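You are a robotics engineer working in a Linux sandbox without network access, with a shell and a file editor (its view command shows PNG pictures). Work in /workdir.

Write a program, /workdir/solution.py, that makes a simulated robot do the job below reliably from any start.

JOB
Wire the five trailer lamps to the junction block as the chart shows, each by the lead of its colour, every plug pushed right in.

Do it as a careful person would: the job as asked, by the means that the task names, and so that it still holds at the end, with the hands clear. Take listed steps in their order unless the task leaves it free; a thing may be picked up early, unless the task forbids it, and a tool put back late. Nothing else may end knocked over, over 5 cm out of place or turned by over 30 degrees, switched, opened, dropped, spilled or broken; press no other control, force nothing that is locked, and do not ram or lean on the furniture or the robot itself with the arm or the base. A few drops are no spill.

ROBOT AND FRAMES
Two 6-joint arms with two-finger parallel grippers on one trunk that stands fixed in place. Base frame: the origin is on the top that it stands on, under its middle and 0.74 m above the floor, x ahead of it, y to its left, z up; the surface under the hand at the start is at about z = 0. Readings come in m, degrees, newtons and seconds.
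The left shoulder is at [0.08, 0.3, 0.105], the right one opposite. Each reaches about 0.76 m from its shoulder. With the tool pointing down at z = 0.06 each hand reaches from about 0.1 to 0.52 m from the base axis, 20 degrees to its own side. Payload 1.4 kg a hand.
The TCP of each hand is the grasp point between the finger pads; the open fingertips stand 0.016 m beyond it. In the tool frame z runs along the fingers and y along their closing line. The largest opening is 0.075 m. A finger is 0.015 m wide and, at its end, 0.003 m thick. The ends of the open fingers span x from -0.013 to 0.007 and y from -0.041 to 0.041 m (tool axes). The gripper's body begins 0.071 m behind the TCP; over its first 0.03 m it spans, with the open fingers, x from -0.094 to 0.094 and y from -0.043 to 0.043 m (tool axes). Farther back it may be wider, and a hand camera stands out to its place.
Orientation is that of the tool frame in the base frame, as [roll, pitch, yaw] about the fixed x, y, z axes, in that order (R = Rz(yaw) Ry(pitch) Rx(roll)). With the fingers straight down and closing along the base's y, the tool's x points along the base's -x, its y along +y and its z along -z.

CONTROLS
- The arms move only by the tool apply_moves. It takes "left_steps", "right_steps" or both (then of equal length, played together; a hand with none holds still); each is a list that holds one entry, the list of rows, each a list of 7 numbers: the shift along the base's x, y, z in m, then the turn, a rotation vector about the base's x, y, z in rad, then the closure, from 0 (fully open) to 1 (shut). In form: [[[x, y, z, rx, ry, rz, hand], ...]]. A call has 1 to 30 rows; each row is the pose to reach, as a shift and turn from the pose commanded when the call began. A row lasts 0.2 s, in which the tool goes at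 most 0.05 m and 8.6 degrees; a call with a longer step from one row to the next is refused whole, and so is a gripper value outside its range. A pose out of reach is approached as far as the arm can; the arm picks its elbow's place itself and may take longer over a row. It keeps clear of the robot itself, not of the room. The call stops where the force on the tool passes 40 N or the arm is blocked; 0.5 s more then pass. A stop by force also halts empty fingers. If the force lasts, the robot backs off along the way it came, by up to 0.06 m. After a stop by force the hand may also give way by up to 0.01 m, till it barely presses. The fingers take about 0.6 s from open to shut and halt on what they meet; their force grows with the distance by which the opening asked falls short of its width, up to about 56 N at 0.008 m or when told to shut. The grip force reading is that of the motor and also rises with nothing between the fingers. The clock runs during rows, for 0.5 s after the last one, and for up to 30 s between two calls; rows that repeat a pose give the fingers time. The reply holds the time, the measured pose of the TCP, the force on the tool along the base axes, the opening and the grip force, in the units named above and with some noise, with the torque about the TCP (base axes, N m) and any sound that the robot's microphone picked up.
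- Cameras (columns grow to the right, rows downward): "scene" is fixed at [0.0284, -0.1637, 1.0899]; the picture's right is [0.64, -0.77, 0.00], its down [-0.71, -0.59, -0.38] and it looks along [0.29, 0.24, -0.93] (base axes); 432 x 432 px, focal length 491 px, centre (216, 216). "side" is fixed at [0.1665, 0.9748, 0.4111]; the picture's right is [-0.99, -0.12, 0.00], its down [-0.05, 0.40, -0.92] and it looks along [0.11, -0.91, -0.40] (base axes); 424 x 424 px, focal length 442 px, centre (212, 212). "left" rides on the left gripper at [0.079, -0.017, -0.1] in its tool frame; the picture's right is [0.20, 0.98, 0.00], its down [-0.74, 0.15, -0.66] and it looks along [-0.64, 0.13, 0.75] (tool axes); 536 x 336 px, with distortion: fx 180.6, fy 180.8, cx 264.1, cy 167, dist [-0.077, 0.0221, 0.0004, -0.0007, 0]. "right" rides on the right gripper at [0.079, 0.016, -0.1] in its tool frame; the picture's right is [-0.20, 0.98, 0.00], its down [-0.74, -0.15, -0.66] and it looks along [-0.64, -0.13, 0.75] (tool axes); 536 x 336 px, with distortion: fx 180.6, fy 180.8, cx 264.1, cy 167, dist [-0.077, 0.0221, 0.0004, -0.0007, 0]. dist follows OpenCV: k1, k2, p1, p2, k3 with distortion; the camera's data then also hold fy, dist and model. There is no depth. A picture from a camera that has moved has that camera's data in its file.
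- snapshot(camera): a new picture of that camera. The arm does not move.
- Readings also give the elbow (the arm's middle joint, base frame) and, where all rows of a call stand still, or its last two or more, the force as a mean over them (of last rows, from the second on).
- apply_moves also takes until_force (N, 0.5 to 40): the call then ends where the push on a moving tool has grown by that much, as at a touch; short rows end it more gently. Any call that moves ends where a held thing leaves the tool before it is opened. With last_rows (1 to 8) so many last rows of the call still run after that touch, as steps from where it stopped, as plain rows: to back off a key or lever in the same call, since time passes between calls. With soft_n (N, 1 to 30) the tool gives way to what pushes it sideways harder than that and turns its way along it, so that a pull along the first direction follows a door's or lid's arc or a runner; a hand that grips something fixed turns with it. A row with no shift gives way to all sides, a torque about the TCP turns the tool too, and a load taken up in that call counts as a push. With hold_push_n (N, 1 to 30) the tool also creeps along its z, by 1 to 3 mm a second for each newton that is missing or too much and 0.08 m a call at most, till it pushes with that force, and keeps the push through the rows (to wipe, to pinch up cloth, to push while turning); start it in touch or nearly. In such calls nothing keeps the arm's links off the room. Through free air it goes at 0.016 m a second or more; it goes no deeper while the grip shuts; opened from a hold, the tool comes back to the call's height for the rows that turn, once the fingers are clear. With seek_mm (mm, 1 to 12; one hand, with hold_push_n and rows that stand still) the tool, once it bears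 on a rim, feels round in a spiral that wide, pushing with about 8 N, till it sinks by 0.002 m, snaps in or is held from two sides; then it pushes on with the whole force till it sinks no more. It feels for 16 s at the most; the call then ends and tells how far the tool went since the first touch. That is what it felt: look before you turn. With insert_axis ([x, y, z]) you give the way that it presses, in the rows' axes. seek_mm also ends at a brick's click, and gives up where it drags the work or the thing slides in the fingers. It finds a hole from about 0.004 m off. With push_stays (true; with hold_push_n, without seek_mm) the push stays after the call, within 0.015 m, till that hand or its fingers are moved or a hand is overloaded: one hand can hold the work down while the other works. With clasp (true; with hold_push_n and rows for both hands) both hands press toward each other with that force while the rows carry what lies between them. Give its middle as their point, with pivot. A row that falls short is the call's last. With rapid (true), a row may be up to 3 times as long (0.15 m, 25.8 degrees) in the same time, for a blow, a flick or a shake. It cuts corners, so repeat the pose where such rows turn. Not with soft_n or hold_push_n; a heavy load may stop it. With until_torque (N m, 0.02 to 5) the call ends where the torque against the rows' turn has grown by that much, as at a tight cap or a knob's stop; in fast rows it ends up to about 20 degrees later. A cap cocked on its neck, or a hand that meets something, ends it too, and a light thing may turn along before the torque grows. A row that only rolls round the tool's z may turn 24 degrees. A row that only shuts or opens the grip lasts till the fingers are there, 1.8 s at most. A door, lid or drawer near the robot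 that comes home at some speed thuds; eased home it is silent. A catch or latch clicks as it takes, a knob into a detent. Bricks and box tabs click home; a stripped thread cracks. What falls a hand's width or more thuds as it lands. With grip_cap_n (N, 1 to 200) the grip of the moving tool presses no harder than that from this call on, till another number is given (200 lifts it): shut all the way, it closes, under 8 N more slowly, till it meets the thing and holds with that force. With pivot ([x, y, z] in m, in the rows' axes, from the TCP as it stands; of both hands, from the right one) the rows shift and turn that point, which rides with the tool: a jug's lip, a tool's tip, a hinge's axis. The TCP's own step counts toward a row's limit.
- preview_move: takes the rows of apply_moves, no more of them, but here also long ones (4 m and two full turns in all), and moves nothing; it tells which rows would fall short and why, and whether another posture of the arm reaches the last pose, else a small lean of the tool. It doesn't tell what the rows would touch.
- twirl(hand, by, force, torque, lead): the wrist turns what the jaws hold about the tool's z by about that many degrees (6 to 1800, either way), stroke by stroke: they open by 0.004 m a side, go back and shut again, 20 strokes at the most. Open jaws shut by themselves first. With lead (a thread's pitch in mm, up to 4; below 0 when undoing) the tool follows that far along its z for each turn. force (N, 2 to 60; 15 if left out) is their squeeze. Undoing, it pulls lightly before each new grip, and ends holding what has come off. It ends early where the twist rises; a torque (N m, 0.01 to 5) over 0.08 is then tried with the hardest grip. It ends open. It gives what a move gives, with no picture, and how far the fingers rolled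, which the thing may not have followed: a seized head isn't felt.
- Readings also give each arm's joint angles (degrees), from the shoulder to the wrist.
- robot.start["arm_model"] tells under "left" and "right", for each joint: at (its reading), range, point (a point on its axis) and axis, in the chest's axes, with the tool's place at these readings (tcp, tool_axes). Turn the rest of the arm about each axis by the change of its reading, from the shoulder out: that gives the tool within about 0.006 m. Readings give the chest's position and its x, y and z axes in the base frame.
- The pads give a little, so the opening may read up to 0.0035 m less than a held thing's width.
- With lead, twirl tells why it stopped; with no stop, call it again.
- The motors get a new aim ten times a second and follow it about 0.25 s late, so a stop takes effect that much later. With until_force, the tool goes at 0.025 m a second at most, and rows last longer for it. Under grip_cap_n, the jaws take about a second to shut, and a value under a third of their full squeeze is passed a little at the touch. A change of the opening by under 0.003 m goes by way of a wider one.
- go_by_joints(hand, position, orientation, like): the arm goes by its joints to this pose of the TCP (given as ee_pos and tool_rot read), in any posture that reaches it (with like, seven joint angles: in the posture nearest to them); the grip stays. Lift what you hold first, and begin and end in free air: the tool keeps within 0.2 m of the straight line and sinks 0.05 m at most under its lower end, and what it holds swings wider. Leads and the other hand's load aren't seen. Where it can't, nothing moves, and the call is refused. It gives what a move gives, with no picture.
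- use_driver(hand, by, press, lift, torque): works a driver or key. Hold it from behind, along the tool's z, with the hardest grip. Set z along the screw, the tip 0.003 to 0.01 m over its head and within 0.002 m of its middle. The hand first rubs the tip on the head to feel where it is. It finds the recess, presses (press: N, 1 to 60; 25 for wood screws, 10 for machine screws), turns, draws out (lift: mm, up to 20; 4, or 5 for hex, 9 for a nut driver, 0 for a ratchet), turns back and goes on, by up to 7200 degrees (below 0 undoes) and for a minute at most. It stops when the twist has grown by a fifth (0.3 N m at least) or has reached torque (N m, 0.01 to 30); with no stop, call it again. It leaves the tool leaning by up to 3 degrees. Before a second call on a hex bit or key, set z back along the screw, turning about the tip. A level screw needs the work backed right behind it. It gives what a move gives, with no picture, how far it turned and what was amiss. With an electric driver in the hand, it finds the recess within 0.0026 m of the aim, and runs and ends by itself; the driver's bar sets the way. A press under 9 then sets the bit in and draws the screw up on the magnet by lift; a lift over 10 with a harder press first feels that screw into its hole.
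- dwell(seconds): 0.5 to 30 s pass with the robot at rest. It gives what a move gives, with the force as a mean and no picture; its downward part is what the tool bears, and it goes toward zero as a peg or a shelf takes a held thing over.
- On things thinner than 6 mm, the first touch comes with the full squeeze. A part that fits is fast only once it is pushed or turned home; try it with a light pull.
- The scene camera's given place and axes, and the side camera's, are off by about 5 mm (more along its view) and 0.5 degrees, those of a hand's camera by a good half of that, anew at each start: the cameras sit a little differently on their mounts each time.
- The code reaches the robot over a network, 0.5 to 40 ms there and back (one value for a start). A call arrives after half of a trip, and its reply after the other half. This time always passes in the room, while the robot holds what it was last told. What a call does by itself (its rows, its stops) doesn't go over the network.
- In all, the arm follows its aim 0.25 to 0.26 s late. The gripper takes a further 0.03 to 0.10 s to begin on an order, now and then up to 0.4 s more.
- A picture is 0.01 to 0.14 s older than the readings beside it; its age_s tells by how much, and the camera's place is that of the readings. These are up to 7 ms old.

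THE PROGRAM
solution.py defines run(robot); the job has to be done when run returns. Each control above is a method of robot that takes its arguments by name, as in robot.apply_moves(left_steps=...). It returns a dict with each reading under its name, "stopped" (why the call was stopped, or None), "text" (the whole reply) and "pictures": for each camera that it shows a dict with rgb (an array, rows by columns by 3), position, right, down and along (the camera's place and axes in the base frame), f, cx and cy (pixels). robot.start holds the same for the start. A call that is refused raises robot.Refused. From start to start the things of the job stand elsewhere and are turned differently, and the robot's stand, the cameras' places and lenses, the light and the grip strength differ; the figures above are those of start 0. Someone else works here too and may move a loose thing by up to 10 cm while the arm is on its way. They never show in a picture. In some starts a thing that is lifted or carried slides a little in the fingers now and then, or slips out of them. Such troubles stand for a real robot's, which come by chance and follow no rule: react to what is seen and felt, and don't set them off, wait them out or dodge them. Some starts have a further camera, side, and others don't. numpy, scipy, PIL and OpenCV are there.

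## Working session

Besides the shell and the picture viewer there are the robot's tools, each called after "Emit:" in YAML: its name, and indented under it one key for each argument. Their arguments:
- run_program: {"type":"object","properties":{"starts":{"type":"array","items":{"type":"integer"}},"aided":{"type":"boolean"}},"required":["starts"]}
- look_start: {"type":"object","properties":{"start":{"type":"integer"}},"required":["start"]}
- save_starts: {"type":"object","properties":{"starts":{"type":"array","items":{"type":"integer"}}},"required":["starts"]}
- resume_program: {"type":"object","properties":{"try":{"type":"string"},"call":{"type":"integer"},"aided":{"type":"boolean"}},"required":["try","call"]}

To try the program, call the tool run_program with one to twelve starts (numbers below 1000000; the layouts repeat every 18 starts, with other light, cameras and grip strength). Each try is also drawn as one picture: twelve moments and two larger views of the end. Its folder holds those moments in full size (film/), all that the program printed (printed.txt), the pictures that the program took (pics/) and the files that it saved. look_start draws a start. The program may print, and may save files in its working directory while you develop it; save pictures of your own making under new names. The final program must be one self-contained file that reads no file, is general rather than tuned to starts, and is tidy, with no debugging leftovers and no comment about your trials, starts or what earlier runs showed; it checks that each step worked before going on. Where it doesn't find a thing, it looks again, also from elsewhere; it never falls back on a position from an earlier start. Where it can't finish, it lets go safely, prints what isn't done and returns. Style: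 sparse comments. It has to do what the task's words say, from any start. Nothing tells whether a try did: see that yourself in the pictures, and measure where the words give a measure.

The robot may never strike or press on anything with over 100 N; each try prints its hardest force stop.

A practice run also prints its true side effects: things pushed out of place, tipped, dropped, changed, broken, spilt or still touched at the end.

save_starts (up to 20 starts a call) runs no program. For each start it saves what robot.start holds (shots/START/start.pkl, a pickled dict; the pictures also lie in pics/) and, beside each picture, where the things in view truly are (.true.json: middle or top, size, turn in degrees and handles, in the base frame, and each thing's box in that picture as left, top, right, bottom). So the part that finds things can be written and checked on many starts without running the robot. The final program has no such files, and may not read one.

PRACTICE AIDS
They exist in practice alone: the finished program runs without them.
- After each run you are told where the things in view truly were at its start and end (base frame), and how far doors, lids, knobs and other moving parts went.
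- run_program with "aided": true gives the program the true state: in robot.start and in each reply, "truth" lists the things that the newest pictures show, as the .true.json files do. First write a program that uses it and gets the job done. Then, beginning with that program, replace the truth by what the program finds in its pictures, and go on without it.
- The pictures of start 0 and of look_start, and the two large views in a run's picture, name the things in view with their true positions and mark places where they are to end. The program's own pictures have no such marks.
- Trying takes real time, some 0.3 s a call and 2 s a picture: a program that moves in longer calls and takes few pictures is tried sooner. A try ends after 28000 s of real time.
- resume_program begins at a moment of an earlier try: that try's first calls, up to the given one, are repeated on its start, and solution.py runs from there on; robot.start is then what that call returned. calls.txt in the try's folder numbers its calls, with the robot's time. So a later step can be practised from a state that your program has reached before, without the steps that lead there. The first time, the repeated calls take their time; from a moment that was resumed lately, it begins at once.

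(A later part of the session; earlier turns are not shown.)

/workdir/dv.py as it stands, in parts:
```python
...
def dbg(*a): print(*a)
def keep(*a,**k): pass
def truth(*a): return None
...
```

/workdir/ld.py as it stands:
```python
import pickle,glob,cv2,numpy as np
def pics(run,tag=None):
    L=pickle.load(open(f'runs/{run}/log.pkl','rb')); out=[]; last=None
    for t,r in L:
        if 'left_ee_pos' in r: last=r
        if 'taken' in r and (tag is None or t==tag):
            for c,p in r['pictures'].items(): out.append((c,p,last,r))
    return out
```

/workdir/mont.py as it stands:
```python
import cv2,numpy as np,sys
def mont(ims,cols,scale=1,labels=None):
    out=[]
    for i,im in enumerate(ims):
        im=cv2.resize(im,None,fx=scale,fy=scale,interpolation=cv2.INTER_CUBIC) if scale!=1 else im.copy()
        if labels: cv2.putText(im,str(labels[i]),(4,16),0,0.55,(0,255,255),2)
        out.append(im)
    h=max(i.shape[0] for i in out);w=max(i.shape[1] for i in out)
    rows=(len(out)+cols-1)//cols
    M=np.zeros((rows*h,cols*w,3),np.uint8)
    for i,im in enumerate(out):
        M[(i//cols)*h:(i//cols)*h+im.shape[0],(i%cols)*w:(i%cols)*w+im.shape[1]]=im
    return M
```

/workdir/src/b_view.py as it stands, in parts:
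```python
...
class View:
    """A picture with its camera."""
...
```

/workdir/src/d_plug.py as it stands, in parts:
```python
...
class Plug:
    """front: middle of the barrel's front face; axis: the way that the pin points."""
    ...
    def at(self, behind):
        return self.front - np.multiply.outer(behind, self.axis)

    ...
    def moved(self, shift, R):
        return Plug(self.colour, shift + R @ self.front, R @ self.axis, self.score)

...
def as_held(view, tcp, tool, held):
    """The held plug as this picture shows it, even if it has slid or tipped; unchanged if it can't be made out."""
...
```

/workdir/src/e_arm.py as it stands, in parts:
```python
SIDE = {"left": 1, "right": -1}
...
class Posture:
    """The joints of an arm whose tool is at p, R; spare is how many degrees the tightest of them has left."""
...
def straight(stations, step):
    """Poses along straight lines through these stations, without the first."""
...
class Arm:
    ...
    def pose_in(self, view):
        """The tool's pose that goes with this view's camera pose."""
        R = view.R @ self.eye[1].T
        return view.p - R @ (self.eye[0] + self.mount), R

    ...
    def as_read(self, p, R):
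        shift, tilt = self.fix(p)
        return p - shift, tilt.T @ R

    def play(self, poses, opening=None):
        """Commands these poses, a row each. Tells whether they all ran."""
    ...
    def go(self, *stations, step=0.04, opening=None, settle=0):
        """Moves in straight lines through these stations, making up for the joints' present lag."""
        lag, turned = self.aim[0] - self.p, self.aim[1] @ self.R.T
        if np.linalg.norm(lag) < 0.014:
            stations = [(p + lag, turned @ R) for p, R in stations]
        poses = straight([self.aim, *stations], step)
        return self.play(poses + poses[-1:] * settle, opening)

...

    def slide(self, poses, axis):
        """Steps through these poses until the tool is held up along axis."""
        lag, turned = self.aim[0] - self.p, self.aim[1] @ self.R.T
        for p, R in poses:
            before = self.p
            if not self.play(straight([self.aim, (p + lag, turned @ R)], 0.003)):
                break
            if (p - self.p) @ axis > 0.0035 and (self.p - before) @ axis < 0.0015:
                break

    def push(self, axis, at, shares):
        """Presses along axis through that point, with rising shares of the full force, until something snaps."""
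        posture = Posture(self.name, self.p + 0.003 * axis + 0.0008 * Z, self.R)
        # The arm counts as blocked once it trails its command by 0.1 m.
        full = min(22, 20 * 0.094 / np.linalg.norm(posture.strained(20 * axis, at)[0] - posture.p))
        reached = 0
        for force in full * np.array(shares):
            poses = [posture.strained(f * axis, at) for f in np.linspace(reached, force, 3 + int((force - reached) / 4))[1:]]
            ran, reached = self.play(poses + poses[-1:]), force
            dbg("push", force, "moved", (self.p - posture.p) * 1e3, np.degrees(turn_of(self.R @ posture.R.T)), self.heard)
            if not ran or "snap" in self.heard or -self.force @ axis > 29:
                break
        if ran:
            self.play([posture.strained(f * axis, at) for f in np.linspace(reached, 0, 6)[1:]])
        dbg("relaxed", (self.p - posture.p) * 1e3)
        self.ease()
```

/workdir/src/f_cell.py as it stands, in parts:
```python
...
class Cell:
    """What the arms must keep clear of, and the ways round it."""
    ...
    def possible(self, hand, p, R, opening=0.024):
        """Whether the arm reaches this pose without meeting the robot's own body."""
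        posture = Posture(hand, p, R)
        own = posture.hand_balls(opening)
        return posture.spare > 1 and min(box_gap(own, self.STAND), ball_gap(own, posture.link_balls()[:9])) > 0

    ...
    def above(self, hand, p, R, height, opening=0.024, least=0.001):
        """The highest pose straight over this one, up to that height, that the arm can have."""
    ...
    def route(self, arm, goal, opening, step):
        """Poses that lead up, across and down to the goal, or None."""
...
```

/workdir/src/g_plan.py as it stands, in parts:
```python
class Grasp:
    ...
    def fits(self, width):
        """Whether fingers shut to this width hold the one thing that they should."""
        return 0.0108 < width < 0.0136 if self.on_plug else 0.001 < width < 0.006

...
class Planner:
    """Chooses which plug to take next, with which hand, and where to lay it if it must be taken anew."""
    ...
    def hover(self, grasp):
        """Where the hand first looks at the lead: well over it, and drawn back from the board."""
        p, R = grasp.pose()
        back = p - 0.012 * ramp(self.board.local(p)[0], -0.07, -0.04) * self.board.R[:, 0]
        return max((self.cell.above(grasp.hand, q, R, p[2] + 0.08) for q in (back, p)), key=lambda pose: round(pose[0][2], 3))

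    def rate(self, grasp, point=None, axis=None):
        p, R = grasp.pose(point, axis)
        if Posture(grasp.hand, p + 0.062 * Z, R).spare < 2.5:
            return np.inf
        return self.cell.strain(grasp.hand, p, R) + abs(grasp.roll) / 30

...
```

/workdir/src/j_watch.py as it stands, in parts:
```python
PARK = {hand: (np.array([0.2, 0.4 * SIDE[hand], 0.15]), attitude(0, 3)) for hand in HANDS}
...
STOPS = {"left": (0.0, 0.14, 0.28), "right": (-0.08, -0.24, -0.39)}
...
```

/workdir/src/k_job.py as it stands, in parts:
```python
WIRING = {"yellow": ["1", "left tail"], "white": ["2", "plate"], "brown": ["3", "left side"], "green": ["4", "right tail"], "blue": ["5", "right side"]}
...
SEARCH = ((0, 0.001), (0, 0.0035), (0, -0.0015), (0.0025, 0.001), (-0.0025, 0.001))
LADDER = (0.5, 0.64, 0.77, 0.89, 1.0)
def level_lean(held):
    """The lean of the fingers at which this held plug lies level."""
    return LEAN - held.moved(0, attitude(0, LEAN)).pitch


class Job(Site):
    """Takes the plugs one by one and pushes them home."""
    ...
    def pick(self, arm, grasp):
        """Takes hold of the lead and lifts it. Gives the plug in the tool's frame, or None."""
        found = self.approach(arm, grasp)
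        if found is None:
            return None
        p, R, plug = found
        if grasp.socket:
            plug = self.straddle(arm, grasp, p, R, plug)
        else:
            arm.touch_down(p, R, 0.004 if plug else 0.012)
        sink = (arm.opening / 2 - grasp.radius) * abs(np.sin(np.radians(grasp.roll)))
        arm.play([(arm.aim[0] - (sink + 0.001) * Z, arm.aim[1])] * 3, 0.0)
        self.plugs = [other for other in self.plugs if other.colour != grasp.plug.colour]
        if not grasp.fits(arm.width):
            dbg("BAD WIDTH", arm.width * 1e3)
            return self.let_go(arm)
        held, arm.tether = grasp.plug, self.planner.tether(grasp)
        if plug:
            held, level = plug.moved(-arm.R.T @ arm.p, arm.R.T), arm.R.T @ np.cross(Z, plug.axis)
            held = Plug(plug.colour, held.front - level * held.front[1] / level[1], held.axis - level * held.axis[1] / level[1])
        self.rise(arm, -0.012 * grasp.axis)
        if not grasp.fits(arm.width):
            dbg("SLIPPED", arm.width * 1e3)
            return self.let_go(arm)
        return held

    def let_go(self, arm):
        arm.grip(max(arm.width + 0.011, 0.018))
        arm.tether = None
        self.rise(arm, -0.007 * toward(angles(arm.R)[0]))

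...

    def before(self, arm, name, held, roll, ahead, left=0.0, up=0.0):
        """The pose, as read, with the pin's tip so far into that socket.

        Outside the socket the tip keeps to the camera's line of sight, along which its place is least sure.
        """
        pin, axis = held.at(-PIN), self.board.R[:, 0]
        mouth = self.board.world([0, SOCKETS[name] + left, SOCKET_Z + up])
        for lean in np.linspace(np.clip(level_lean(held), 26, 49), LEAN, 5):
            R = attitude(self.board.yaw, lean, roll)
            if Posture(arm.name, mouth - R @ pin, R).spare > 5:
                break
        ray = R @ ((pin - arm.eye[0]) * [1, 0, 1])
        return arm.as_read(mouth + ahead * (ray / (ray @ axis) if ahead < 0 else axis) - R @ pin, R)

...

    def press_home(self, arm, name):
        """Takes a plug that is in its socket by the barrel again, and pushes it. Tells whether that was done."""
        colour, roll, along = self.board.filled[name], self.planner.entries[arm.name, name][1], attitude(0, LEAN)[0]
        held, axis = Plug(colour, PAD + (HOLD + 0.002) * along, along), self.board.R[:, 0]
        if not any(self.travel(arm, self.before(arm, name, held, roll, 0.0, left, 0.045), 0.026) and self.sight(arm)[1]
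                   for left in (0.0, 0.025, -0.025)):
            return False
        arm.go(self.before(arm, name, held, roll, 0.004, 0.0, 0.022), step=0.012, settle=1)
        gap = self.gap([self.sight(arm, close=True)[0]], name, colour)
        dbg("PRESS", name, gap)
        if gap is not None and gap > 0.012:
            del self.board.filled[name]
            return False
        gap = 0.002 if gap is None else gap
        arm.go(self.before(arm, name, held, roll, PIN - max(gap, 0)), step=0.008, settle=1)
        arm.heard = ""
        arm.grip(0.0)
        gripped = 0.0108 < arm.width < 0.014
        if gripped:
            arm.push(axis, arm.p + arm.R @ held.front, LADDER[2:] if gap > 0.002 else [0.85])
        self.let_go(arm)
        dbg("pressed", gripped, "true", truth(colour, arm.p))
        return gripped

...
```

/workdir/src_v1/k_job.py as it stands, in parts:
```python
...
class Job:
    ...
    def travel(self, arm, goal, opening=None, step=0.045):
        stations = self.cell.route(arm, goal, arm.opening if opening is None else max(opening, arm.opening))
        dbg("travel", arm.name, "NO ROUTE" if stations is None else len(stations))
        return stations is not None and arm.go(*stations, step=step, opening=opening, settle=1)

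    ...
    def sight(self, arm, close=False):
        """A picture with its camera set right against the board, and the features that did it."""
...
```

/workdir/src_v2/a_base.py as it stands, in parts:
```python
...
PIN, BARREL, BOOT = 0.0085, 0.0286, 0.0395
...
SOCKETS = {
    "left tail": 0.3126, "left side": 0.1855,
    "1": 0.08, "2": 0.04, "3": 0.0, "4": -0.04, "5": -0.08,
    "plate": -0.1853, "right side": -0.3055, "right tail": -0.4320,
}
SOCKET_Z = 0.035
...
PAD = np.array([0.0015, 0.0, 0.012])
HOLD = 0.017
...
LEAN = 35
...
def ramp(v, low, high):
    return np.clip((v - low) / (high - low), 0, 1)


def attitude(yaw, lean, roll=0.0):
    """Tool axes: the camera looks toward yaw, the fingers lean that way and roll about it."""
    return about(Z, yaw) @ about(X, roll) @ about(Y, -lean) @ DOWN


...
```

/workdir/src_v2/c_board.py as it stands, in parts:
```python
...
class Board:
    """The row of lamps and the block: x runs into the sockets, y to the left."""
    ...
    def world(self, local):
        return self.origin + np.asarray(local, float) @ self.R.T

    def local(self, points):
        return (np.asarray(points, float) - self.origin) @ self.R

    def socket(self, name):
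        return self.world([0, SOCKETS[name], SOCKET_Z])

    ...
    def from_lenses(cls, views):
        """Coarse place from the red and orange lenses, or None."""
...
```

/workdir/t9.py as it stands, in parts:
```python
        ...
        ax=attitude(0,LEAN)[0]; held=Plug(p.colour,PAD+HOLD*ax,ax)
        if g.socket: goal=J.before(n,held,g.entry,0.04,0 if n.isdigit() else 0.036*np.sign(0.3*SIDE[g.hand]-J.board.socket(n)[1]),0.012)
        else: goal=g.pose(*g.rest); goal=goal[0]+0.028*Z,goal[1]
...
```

```bash
cd /workdir; python3 - <<'EOF'
def sub(f, a, b, n=1):
    s=open(f).read(); assert s.count(a)>=1, (f,a[:60]); open(f,'w').write(s.replace(a,b) if n==0 else s.replace(a,b,n))
def between(f,a,b,new):
    s=open(f).read(); i=s.index(a); j=s.index(b,i); open(f,'w').write(s[:i]+new+s[j:])
between('src/e_arm.py','    def slide(','    def push(','''    def slide(self, shifts, axis):
        """Steps through these shifts from the present pose until the tool is held up along axis."""
        start, aim = self.p, self.aim
        for shift in shifts:
            before = self.p
            if not self.play(straight([self.aim, (aim[0] + shift, aim[1])], 0.003)):
                break
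            if (start + shift - self.p) @ axis > 0.0035 and (self.p - before) @ axis < 0.0015:
                break

''')
sub('src/g_plan.py','''        if Posture(grasp.hand, p + 0.062 * Z, R).spare < 2.5:
''','''        if Posture(grasp.hand, p + 0.062 * Z, R).spare < 2.5 or not self.cell.possible(grasp.hand, p + 0.05 * Z, R, 0.03):
''')
sub('src/g_plan.py','''self.cell.above(grasp.hand, q, R, p[2] + 0.08)''','''self.cell.above(grasp.hand, q, R, p[2] + 0.08, 0.03)''')
between('src/k_job.py','    def before(','    def press_home(','''    def guide(self, arm, name, held, R, ahead, left=0.0, up=0.0):
        """Where the pin's tip belongs when it is so far into that socket.

        Outside the socket it keeps to the camera's line of sight, along which its place is least sure.
        """
        ray, axis = R @ ((held.at(-PIN) - arm.eye[0]) * [1, 0, 1]), self.board.R[:, 0]
        return self.board.world([0, SOCKETS[name] + left, SOCKET_Z + up]) + ahead * (ray / (ray @ axis) if ahead < 0 else axis)

    def before(self, arm, name, held, roll, *place):
        """The pose, as read, that brings the pin's tip to this place, with the plug as level as the arm can hold it."""
        for lean in np.linspace(np.clip(level_lean(held), 26, 49), LEAN, 5):
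            R = attitude(self.board.yaw, lean, roll)
            if Posture(arm.name, self.board.socket(name) - R @ held.at(-PIN), R).spare > 5:
                break
        return arm.as_read(self.guide(arm, name, held, R, *place) - R @ held.at(-PIN), R)

    def check_hold(self, arm, held, close=True):
        """Sights the board and the held plug. Gives the plug, where its tip is and whether the board showed."""
        view, features = self.sight(arm, close)
        held = as_held(view, *arm.pose_in(view), held)
        tip = held.moved(*arm.pose_in(view)).at(-PIN)
        keep("held", front=held.front, axis=held.axis, colour=held.colour, p=view.p, R=view.R, tool=arm.pose_in(view))
        dbg("hold", attitude(0, LEAN) @ (held.at(HOLD) - PAD) * 1e3, "lean", level_lean(held), held.score, "tip", (self.board.local(tip) - [0, min(SOCKETS.values(), key=lambda y: abs(y - self.board.local(tip)[1])), SOCKET_Z]) * 1e3, "true", truth(held.colour, arm.p))
        return held, tip, bool(features)

    def line_up(self, arm, grasp, held, offset):
        """Steers the pin to just short of its socket. Gives the plug as now held, and where its tip is."""
        for _ in range(2):
            lean = np.clip(level_lean(held), 26, 49)
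            arm.go(self.before(arm, grasp.socket, held, grasp.entry, -0.017, *offset), step=0.012, settle=1)
            held, tip, _ = self.check_hold(arm, held)
            if abs(np.clip(level_lean(held), 26, 49) - lean) < 4:
                break
        for ahead in (-0.009, -0.0075, -0.006):
            arm.shift(self.guide(arm, grasp.socket, held, arm.R, ahead, *offset) - tip, step=0.008, settle=1)
            held, tip, _ = self.check_hold(arm, held)
            miss = tip - self.guide(arm, grasp.socket, held, arm.R, self.board.local(tip)[0], *offset)
            dbg("aim", miss * 1e3)
            if np.linalg.norm(miss) < 0.0015 or not grasp.fits(arm.width):
                break
        return held, tip

    def insert(self, arm, grasp, held):
        """Carries the held plug to its socket and pushes it home. Tells whether it snapped, and how it is held."""
        name, axis = grasp.socket, self.board.R[:, 0]
        aside = 0.0 if name.isdigit() else 0.036 * np.sign(0.3 * SIDE[arm.name] - self.board.socket(name)[1])
        dbg("held", attitude(0, LEAN) @ (held.at(HOLD) - PAD) * 1e3, "lean", level_lean(held))
        for place in ((-0.032, aside, 0.002), (-0.02, 0.6 * aside, 0.008), (-0.02, 0.024, 0.028), (-0.02, -0.024, 0.028)):
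            if grasp.fits(arm.width) and self.travel(arm, self.before(arm, name, held, grasp.entry, *place), step=0.03):
                held, _, sighted = self.check_hold(arm, held, False)
                if sighted:
                    break
        else:
            return False, held
        for left, up in SEARCH:
            if grasp.fits(arm.width):
                held, tip = self.line_up(arm, grasp, held, (left, up))
            if not grasp.fits(arm.width):
                break
            arm.heard, start, first = "", arm.p, self.board.local(tip)[0]
            arm.slide([self.guide(arm, name, held, arm.R, ahead, left, up * ramp(ahead, 0.008, 0.003)) - tip
                       for ahead in np.arange(first + 0.004, 0.02, 0.004)], axis)
            depth = first + (arm.p - start) @ axis
            dbg("contact", depth * 1e3, arm.heard)
            if depth > -0.004:
                arm.push(axis, arm.p + arm.R @ held.front, LADDER)
            if "snap" in arm.heard:
                return True, held
            dbg("MISS", left, up, "true", truth(held.colour, arm.p))
            arm.shift(-0.012 * axis, step=0.005)
        return False, held

''')
sub('src/k_job.py','''        self.let_go(arm)
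        dbg("pressed",''','''        elif arm.width < 0.006:
            del self.board.filled[name]
        self.let_go(arm)
        dbg("pressed",''')
sub('t9.py','''J.before(n,held,g.entry,0.04,0 if n.isdigit() else 0.036*np.sign(0.3*SIDE[g.hand]-J.board.socket(n)[1]),0.012)''','''J.before(a,n,held,g.entry,-0.032,0 if n.isdigit() else 0.036*np.sign(0.3*SIDE[g.hand]-J.board.socket(n)[1]),0.002)''')
EOF
python3 mk.py; ls shots | tr '\n' ' '; (time python3 t9.py 0 1 2 3 4 5 6 7 8 > v/t9a.txt 2>&1) 2>&1 | grep real & (python3 t9.py 9 10 11 12 13 14 15 16 17 > v/t9b.txt 2>&1); wait; cat v/t9a.txt v/t9b.txt | cut -c1-170
```

```text
1956 lines
0 1 10 11 12 13 14 15 16 17 2 3 4 5 6 7 8 9 real	2m1.208s
0 tour/scan ['111', '1111', '111', '1111'] entry 0.0 0.0 0.0 0.0 0.0 0.0 0.0 0.0 0.0 0.0 10 plugs
    yellow 1 [ 0.37 -0.28]  r b 0.017 0 5 0 c3.5 (array([ 0.26, -0.34]), -80) rt 16 10 15 1s
1 tour/scan ['111', '1111', '111', '1111'] entry 0.0 0.0 0.0 0.0 0.0 0.0 0.0 0.0 0.0 0.0 10 plugs
    white 2 [ 0.42 -0.04]  r b 0.065 180 10 -14 c6.5 (array([0.22, 0.12]), -39) rt 16 14 23 1s
    green right tail [ 0.27 -0.18]  r b 0.017 0 5 0 c1.2 (array([ 0.3 , -0.34]), -60) rt 14 12 12 1s
2 tour/scan ['111', '1111', '111', '1111'] entry 0.0 0.0 0.0 0.0 0.0 0.0 0.0 0.0 0.0 0.0 10 plugs
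    yellow left tail [0.32 0.24]  l b 0.017 0 5 0 c2.2 (array([0.2, 0.4]), 100) rt 15 14 17 1s
    green right tail [ 0.15 -0.31]  r b 0.017 0 10 -14 c2.9 (array([ 0.24, -0.32]), 40) rt 15 23 10 1s
3 tour/scan ['111', '1111', '111', '1111'] entry 0.0 0.0 0.0 0.0 0.0 0.0 0.0 0.0 0.0 0.0 10 plugs
    green right tail [ 0.4  -0.25]  r b 0.017 180 10 -14 c3.0 (array([ 0.3 , -0.32]), -80) rt 14 10 18 0s
4 tour/scan ['111', '1111', '111', '1111'] entry 0.0 0.0 0.0 0.0 0.0 0.0 0.0 0.0 0.0 0.0 10 plugs
    yellow left tail [0.37 0.25]  l b 0.225 180 10 14 c8.1 (array([0.16, 0.02]), 48) rt 16 13 22 2s
5 tour/scan ['111', '1111', '111', '1111'] entry 0.0 0.0 0.0 0.0 0.0 0.0 0.0 0.0 0.0 0.0 10 plugs
    yellow left tail [0.25 0.19]  l b 0.017 180 5 0 c1.6 (array([0.32, 0.44]), 100) rt 13 15 15 0s
    green right tail [ 0.14 -0.37]  r b 0.017 0 10 -14 c2.2 (array([ 0.24, -0.42]), -80) rt 16 10 15 1s
6 tour/scan ['111', '1111', '111', '1111'] entry 0.0 0.0 0.0 0.0 0.0 0.0 0.0 0.0 0.0 0.0 9 plugs
    brown 3 [ 0.41 -0.41]  r b 0.017 180 10 -14 c3.9 (array([ 0.32, -0.42]), -100) rt 14 9 15 0s
    green right tail [ 0.21 -0.42] STANDIN r b 0.065 0 5 0 c3.1 (array([ 0.22, -0.3 ]), -95) rt 16 8 17 3s
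7 tour/scan ['111', '1111', '111', '1111'] entry 0.0 0.0 0.0 0.0 0.0 0.0 0.0 0.0 0.0 0.0 10 plugs
    green 4 [0.12 0.37]  l b 0.017 0 10 14 c3.1 (array([0.16, 0.22]), 80) rt 18 10 14 0s
    green right tail [ 0.24 -0.21]  r b 0.017 0 5 0 c1.2 (array([ 0.24, -0.3 ]), -60) rt 13 9 12 0s
8 tour/scan ['110', '1111', '110', '1111'] entry 0.1 0.0 0.0 0.0 0.0 0.0 0.0 0.0 0.1 0.0 10 plugs
    yellow left tail [0.21 0.38]  l b 0.017 0 35 0 c0.1 None rt 16 None 8 0s
    white plate [ 0.11 -0.2 ]  l b 0.144 0 5 0 c5.0 (array([0.2 , 0.14]), -105) rt 19 14 18 1s
    white 2 [0.11 0.4 ]  r b 0.284 0 5 0 c6.8 (array([ 0.2 , -0.28]), 97) rt 22 25 17 1s
    brown left side [0.28 0.34]  l b 0.017 0 35 0 c0.0 None rt 17 None 9 0s
    blue right side [ 0.18 -0.37]  r b 0.017 0 35 0 c0.3 None rt 18 None 9 0s
9 tour/scan ['111', '1111', '111', '1111'] entry 0.0 0.0 0.0 0.0 0.0 0.0 0.0 0.0 0.0 0.0 10 plugs
    yellow 1 [ 0.34 -0.28]  r b 0.017 0 5 0 c1.9 (array([ 0.26, -0.24]), -80) rt 16 8 15 1s
    yellow left tail [0.25 0.32]  l b 0.017 0 5 0 c1.8 (array([0.18, 0.4 ]), 100) rt 18 9 17 1s
    green right tail [ 0.36 -0.17]  r b 0.017 0 5 0 c1.4 (array([ 0.32, -0.38]), -80) rt 14 13 15 2s
10 tour/scan ['111', '1111', '111', '1111'] entry 0.0 0.0 0.0 0.0 0.0 0.0 0.0 0.0 0.0 0.0 10 plugs
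    yellow 1 [ 0.35 -0.26]  r b 0.017 0 5 0 c1.8 (array([ 0.26, -0.24]), -80) rt 15 9 15 1s
    green right tail [ 0.16 -0.23]  r b 0.017 180 10 14 c2.1 (array([ 0.26, -0.26]), -60) rt 14 10 20 1s
11 tour/scan ['111', '1111', '111', '1111'] entry 0.0 0.0 0.0 0.0 0.0 0.0 0.0 0.0 0.0 0.0 10 plugs
    green right tail [ 0.17 -0.31]  r b 0.017 0 5 0 c1.3 (array([ 0.3 , -0.38]), -60) rt 16 11 12 1s
    blue right side [ 0.36 -0.29]  r b 0.017 0 5 0 c1.1 (array([ 0.32, -0.38]), -80) rt 16 9 15 1s
12 tour/scan ['111', '1111', '111', '1111'] entry 0.0 0.0 0.0 0.0 0.0 0.0 0.0 0.0 0.0 0.0 10 plugs
    green 4 [0.31 0.28]  l b 0.017 0 5 0 c1.4 (array([0.26, 0.22]), 80) rt 17 9 15 0s
13 tour/scan ['111', '1111', '111', '1111'] entry 0.0 0.0 0.0 0.0 0.0 0.0 0.0 0.0 0.0 0.0 10 plugs
    yellow 1 [ 0.45 -0.13]  l b 0.225 0 20 0 c5.7 (array([0.22, 0.28]), -61) rt 14 17 12 1s
    brown left side [0.37 0.25]  l b 0.017 0 5 0 c1.7 (array([0.24, 0.34]), 80) rt 16 11 15 0s
    green 4 [0.42 0.15]  r b 0.385 0 5 0 c4.7 (array([ 0.18, -0.4 ]), 67) rt 13 17 13 0s
14 tour/scan ['111', '1111', '111', '1111'] entry 0.0 0.0 0.0 0.0 0.0 0.0 0.0 0.0 0.0 0.0 10 plugs
    yellow 1 [ 0.4  -0.29]  r b 0.124 180 10 -14 c7.1 (array([0.2 , 0.04]), -58) rt 15 16 21 1s
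15 tour/scan ['111', '1111', '111', '1111'] entry 0.0 0.0 0.0 0.0 0.0 0.0 0.0 0.0 0.0 0.0 10 plugs
    green right tail [ 0.25 -0.16]  r b 0.017 180 5 0 c1.3 (array([ 0.32, -0.14]), -40) rt 16 11 23 0s
    green 4 [0.1 0.4]  r b 0.245 0 20 0 c4.1 (array([ 0.2 , -0.02]), 103) rt 24 13 18 3s
    blue 5 [0.21 0.3 ]  l b 0.017 0 5 0 c1.4 (array([0.3 , 0.14]), 60) rt 15 13 12 1s
16 tour/scan ['111', '1111', '111', '1111'] entry 0.0 0.0 0.0 0.0 0.0 0.0 0.0 0.0 0.0 0.0 9 plugs
    yellow left tail [0.26 0.17]  l b 0.017 180 5 0 c1.8 (array([0.2 , 0.34]), 80) rt 15 13 17 1s
    white plate [ 0.13 -0.25]  r b 0.017 180 10 14 c3.7 (array([ 0.18, -0.24]), -60) rt 16 8 20 0s
    white 2 [0.12 0.36]  r b 0.284 0 5 0 c5.1 (array([ 0.3 , -0.04]), 114) rt 21 14 19 1s
    green right tail [ 0.24 -0.45] STANDIN r b 0.065 0 5 0 c2.6 (array([ 0.24, -0.34]), -92) rt 15 7 16 1s
17 tour/scan ['111', '1111', '111', '1111'] entry 0.0 0.0 0.0 0.0 0.0 0.0 0.0 0.0 0.0 0.0 9 plugs
    yellow left tail [0.33 0.13]  l b 0.017 180 5 0 c1.2 (array([0.32, 0.24]), 60) rt 14 10 20 0s
    green 4 [0.16 0.15] STANDIN l b 0.084 180 5 0 c2.7 (array([ 0.16, -0.02]), 89) rt 14 9 17 0s
```

```bash
cd /workdir; cat > t31.py <<'EOF'
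from dv import *
import dv,sys
class Fake:
    def __init__(s,i): s.start=pickle.load(open(f'shots/{i}/start.pkl','rb'))
dv.dbg=lambda *a:None
for i in map(int,sys.argv[1:]):
    r=Fake(i); J=Job(r)
    J.board=Board.from_lenses([View(p) for p in r.start['pictures'].values()]); J.cell=Cell(J.board,J.arms); P=J.planner=Planner(J.cell); J.wiring=WIRING
    for h,a in J.arms.items():
        a.p,a.R=a.aim=PARK[h]; a.opening=0.03
    print(i,J.board.origin,J.board.yaw, [[int(J.cell.route(a,(J.board.world([-b,STOPS[h][2],z]),attitude(0,LEAN)),0.05,0.045) is not None) for b,z in ((0.07, 0.1), (0.055, 0.115), (0.09, 0.09))] for h,a in J.arms.items()])
    if J.board.origin[0]>0.36: continue
    ax=attitude(0,LEAN)[0]; held=Plug('blue',PAD+HOLD*ax,ax)
    for n in SOCKETS:
        for h,a in J.arms.items():
            c,roll=P.entries[h,n]
            if c>3: continue
            aside=0 if n.isdigit() else 0.036*np.sign(0.3*SIDE[h]-J.board.socket(n)[1])
            print('  ',n,h,'%.1f'%c,roll,[int(J.cell.route(a,J.before(a,n,held,roll,*pl),0,0.03) is not None) for pl in ((-0.032, aside, 0.002), (-0.02, 0.6 * aside, 0.008), (-0.02, 0.024, 0.028), (-0.02, -0.024, 0.028))],
              [int(J.cell.route(a,J.before(a,n,held,roll,0,l,0.045),0.026,0.03) is not None) for l in (0,0.025,-0.025)], int(J.cell.possible(h,*J.before(a,n,held,roll,-0.017),0.013)))
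EOF
python3 t31.py 0 1 2 3 4 5 6 7 8 9 10 11 12 13 14 15 16 17
```

```text
0 [0.43 0.15 0.  ] 0 [[1, 1, 1], [1, 1, 1]]
1 [0.43 0.1  0.  ] 0 [[1, 1, 1], [1, 1, 1]]
2 [0.42 0.1  0.  ] 0 [[1, 1, 1], [1, 1, 1]]
3 [0.43 0.1  0.  ] 0 [[1, 1, 1], [1, 1, 1]]
4 [0.38 0.1  0.  ] 0 [[1, 1, 1], [1, 1, 1]]
5 [0.42 0.01 0.  ] -2 [[1, 1, 1], [1, 1, 1]]
6 [0.43 0.   0.  ] 0 [[1, 1, 1], [1, 1, 1]]
7 [0.42 0.11 0.  ] 0 [[1, 1, 1], [1, 1, 1]]
8 [0.33 0.05 0.  ] 0 [[0, 1, 0], [0, 1, 0]]
   left tail left 0.1 0 [0, 1, 1, 1] [1, 1, 1] 1
   left side left 0.0 0 [0, 1, 1, 1] [1, 1, 1] 1
   left side right 0.9 28 [1, 1, 1, 1] [1, 1, 1] 1
   1 left 0.0 0 [1, 1, 1, 1] [1, 1, 1] 1
   1 right 0.1 0 [1, 1, 1, 1] [1, 1, 1] 1
   2 left 0.0 0 [1, 1, 1, 1] [1, 1, 1] 1
   2 right 0.0 0 [1, 1, 1, 1] [1, 1, 1] 1
   3 left 0.0 0 [1, 1, 1, 1] [1, 1, 1] 1
   3 right 0.0 0 [1, 1, 1, 1] [1, 1, 1] 1
   4 left 0.0 0 [1, 1, 1, 1] [1, 1, 1] 1
   4 right 0.0 0 [1, 1, 1, 1] [1, 1, 1] 1
   5 left 0.0 0 [1, 1, 1, 1] [1, 1, 1] 1
   5 right 0.0 0 [1, 1, 1, 1] [1, 1, 1] 1
   plate left 0.3 0 [1, 1, 1, 1] [1, 1, 1] 1
   plate right 0.0 0 [1, 1, 1, 1] [1, 1, 1] 1
   right side left 0.9 -28 [1, 1, 1, 1] [1, 1, 1] 1
   right side right 0.1 0 [0, 1, 1, 1] [1, 1, 1] 1
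   right tail right 0.0 0 [1, 1, 1, 1] [1, 1, 1] 1
9 [0.43 0.16 0.  ] 0 [[1, 1, 1], [1, 1, 1]]
10 [0.44 0.14 0.  ] 0 [[1, 1, 1], [1, 1, 1]]
11 [0.43 0.05 0.  ] 0 [[1, 1, 1], [1, 1, 1]]
12 [0.42 0.11 0.  ] 0 [[1, 1, 1], [1, 1, 1]]
13 [0.43 0.1  0.  ] 0 [[1, 1, 1], [1, 1, 1]]
14 [0.42 0.06 0.  ] 0 [[1, 1, 1], [1, 1, 1]]
15 [0.43 0.1  0.  ] 0 [[1, 1, 1], [1, 1, 1]]
16 [0.37 0.   0.  ] 0 [[1, 1, 1], [1, 1, 1]]
17 [ 0.43 -0.    0.  ] -2 [[1, 1, 1], [1, 1, 1]]
```

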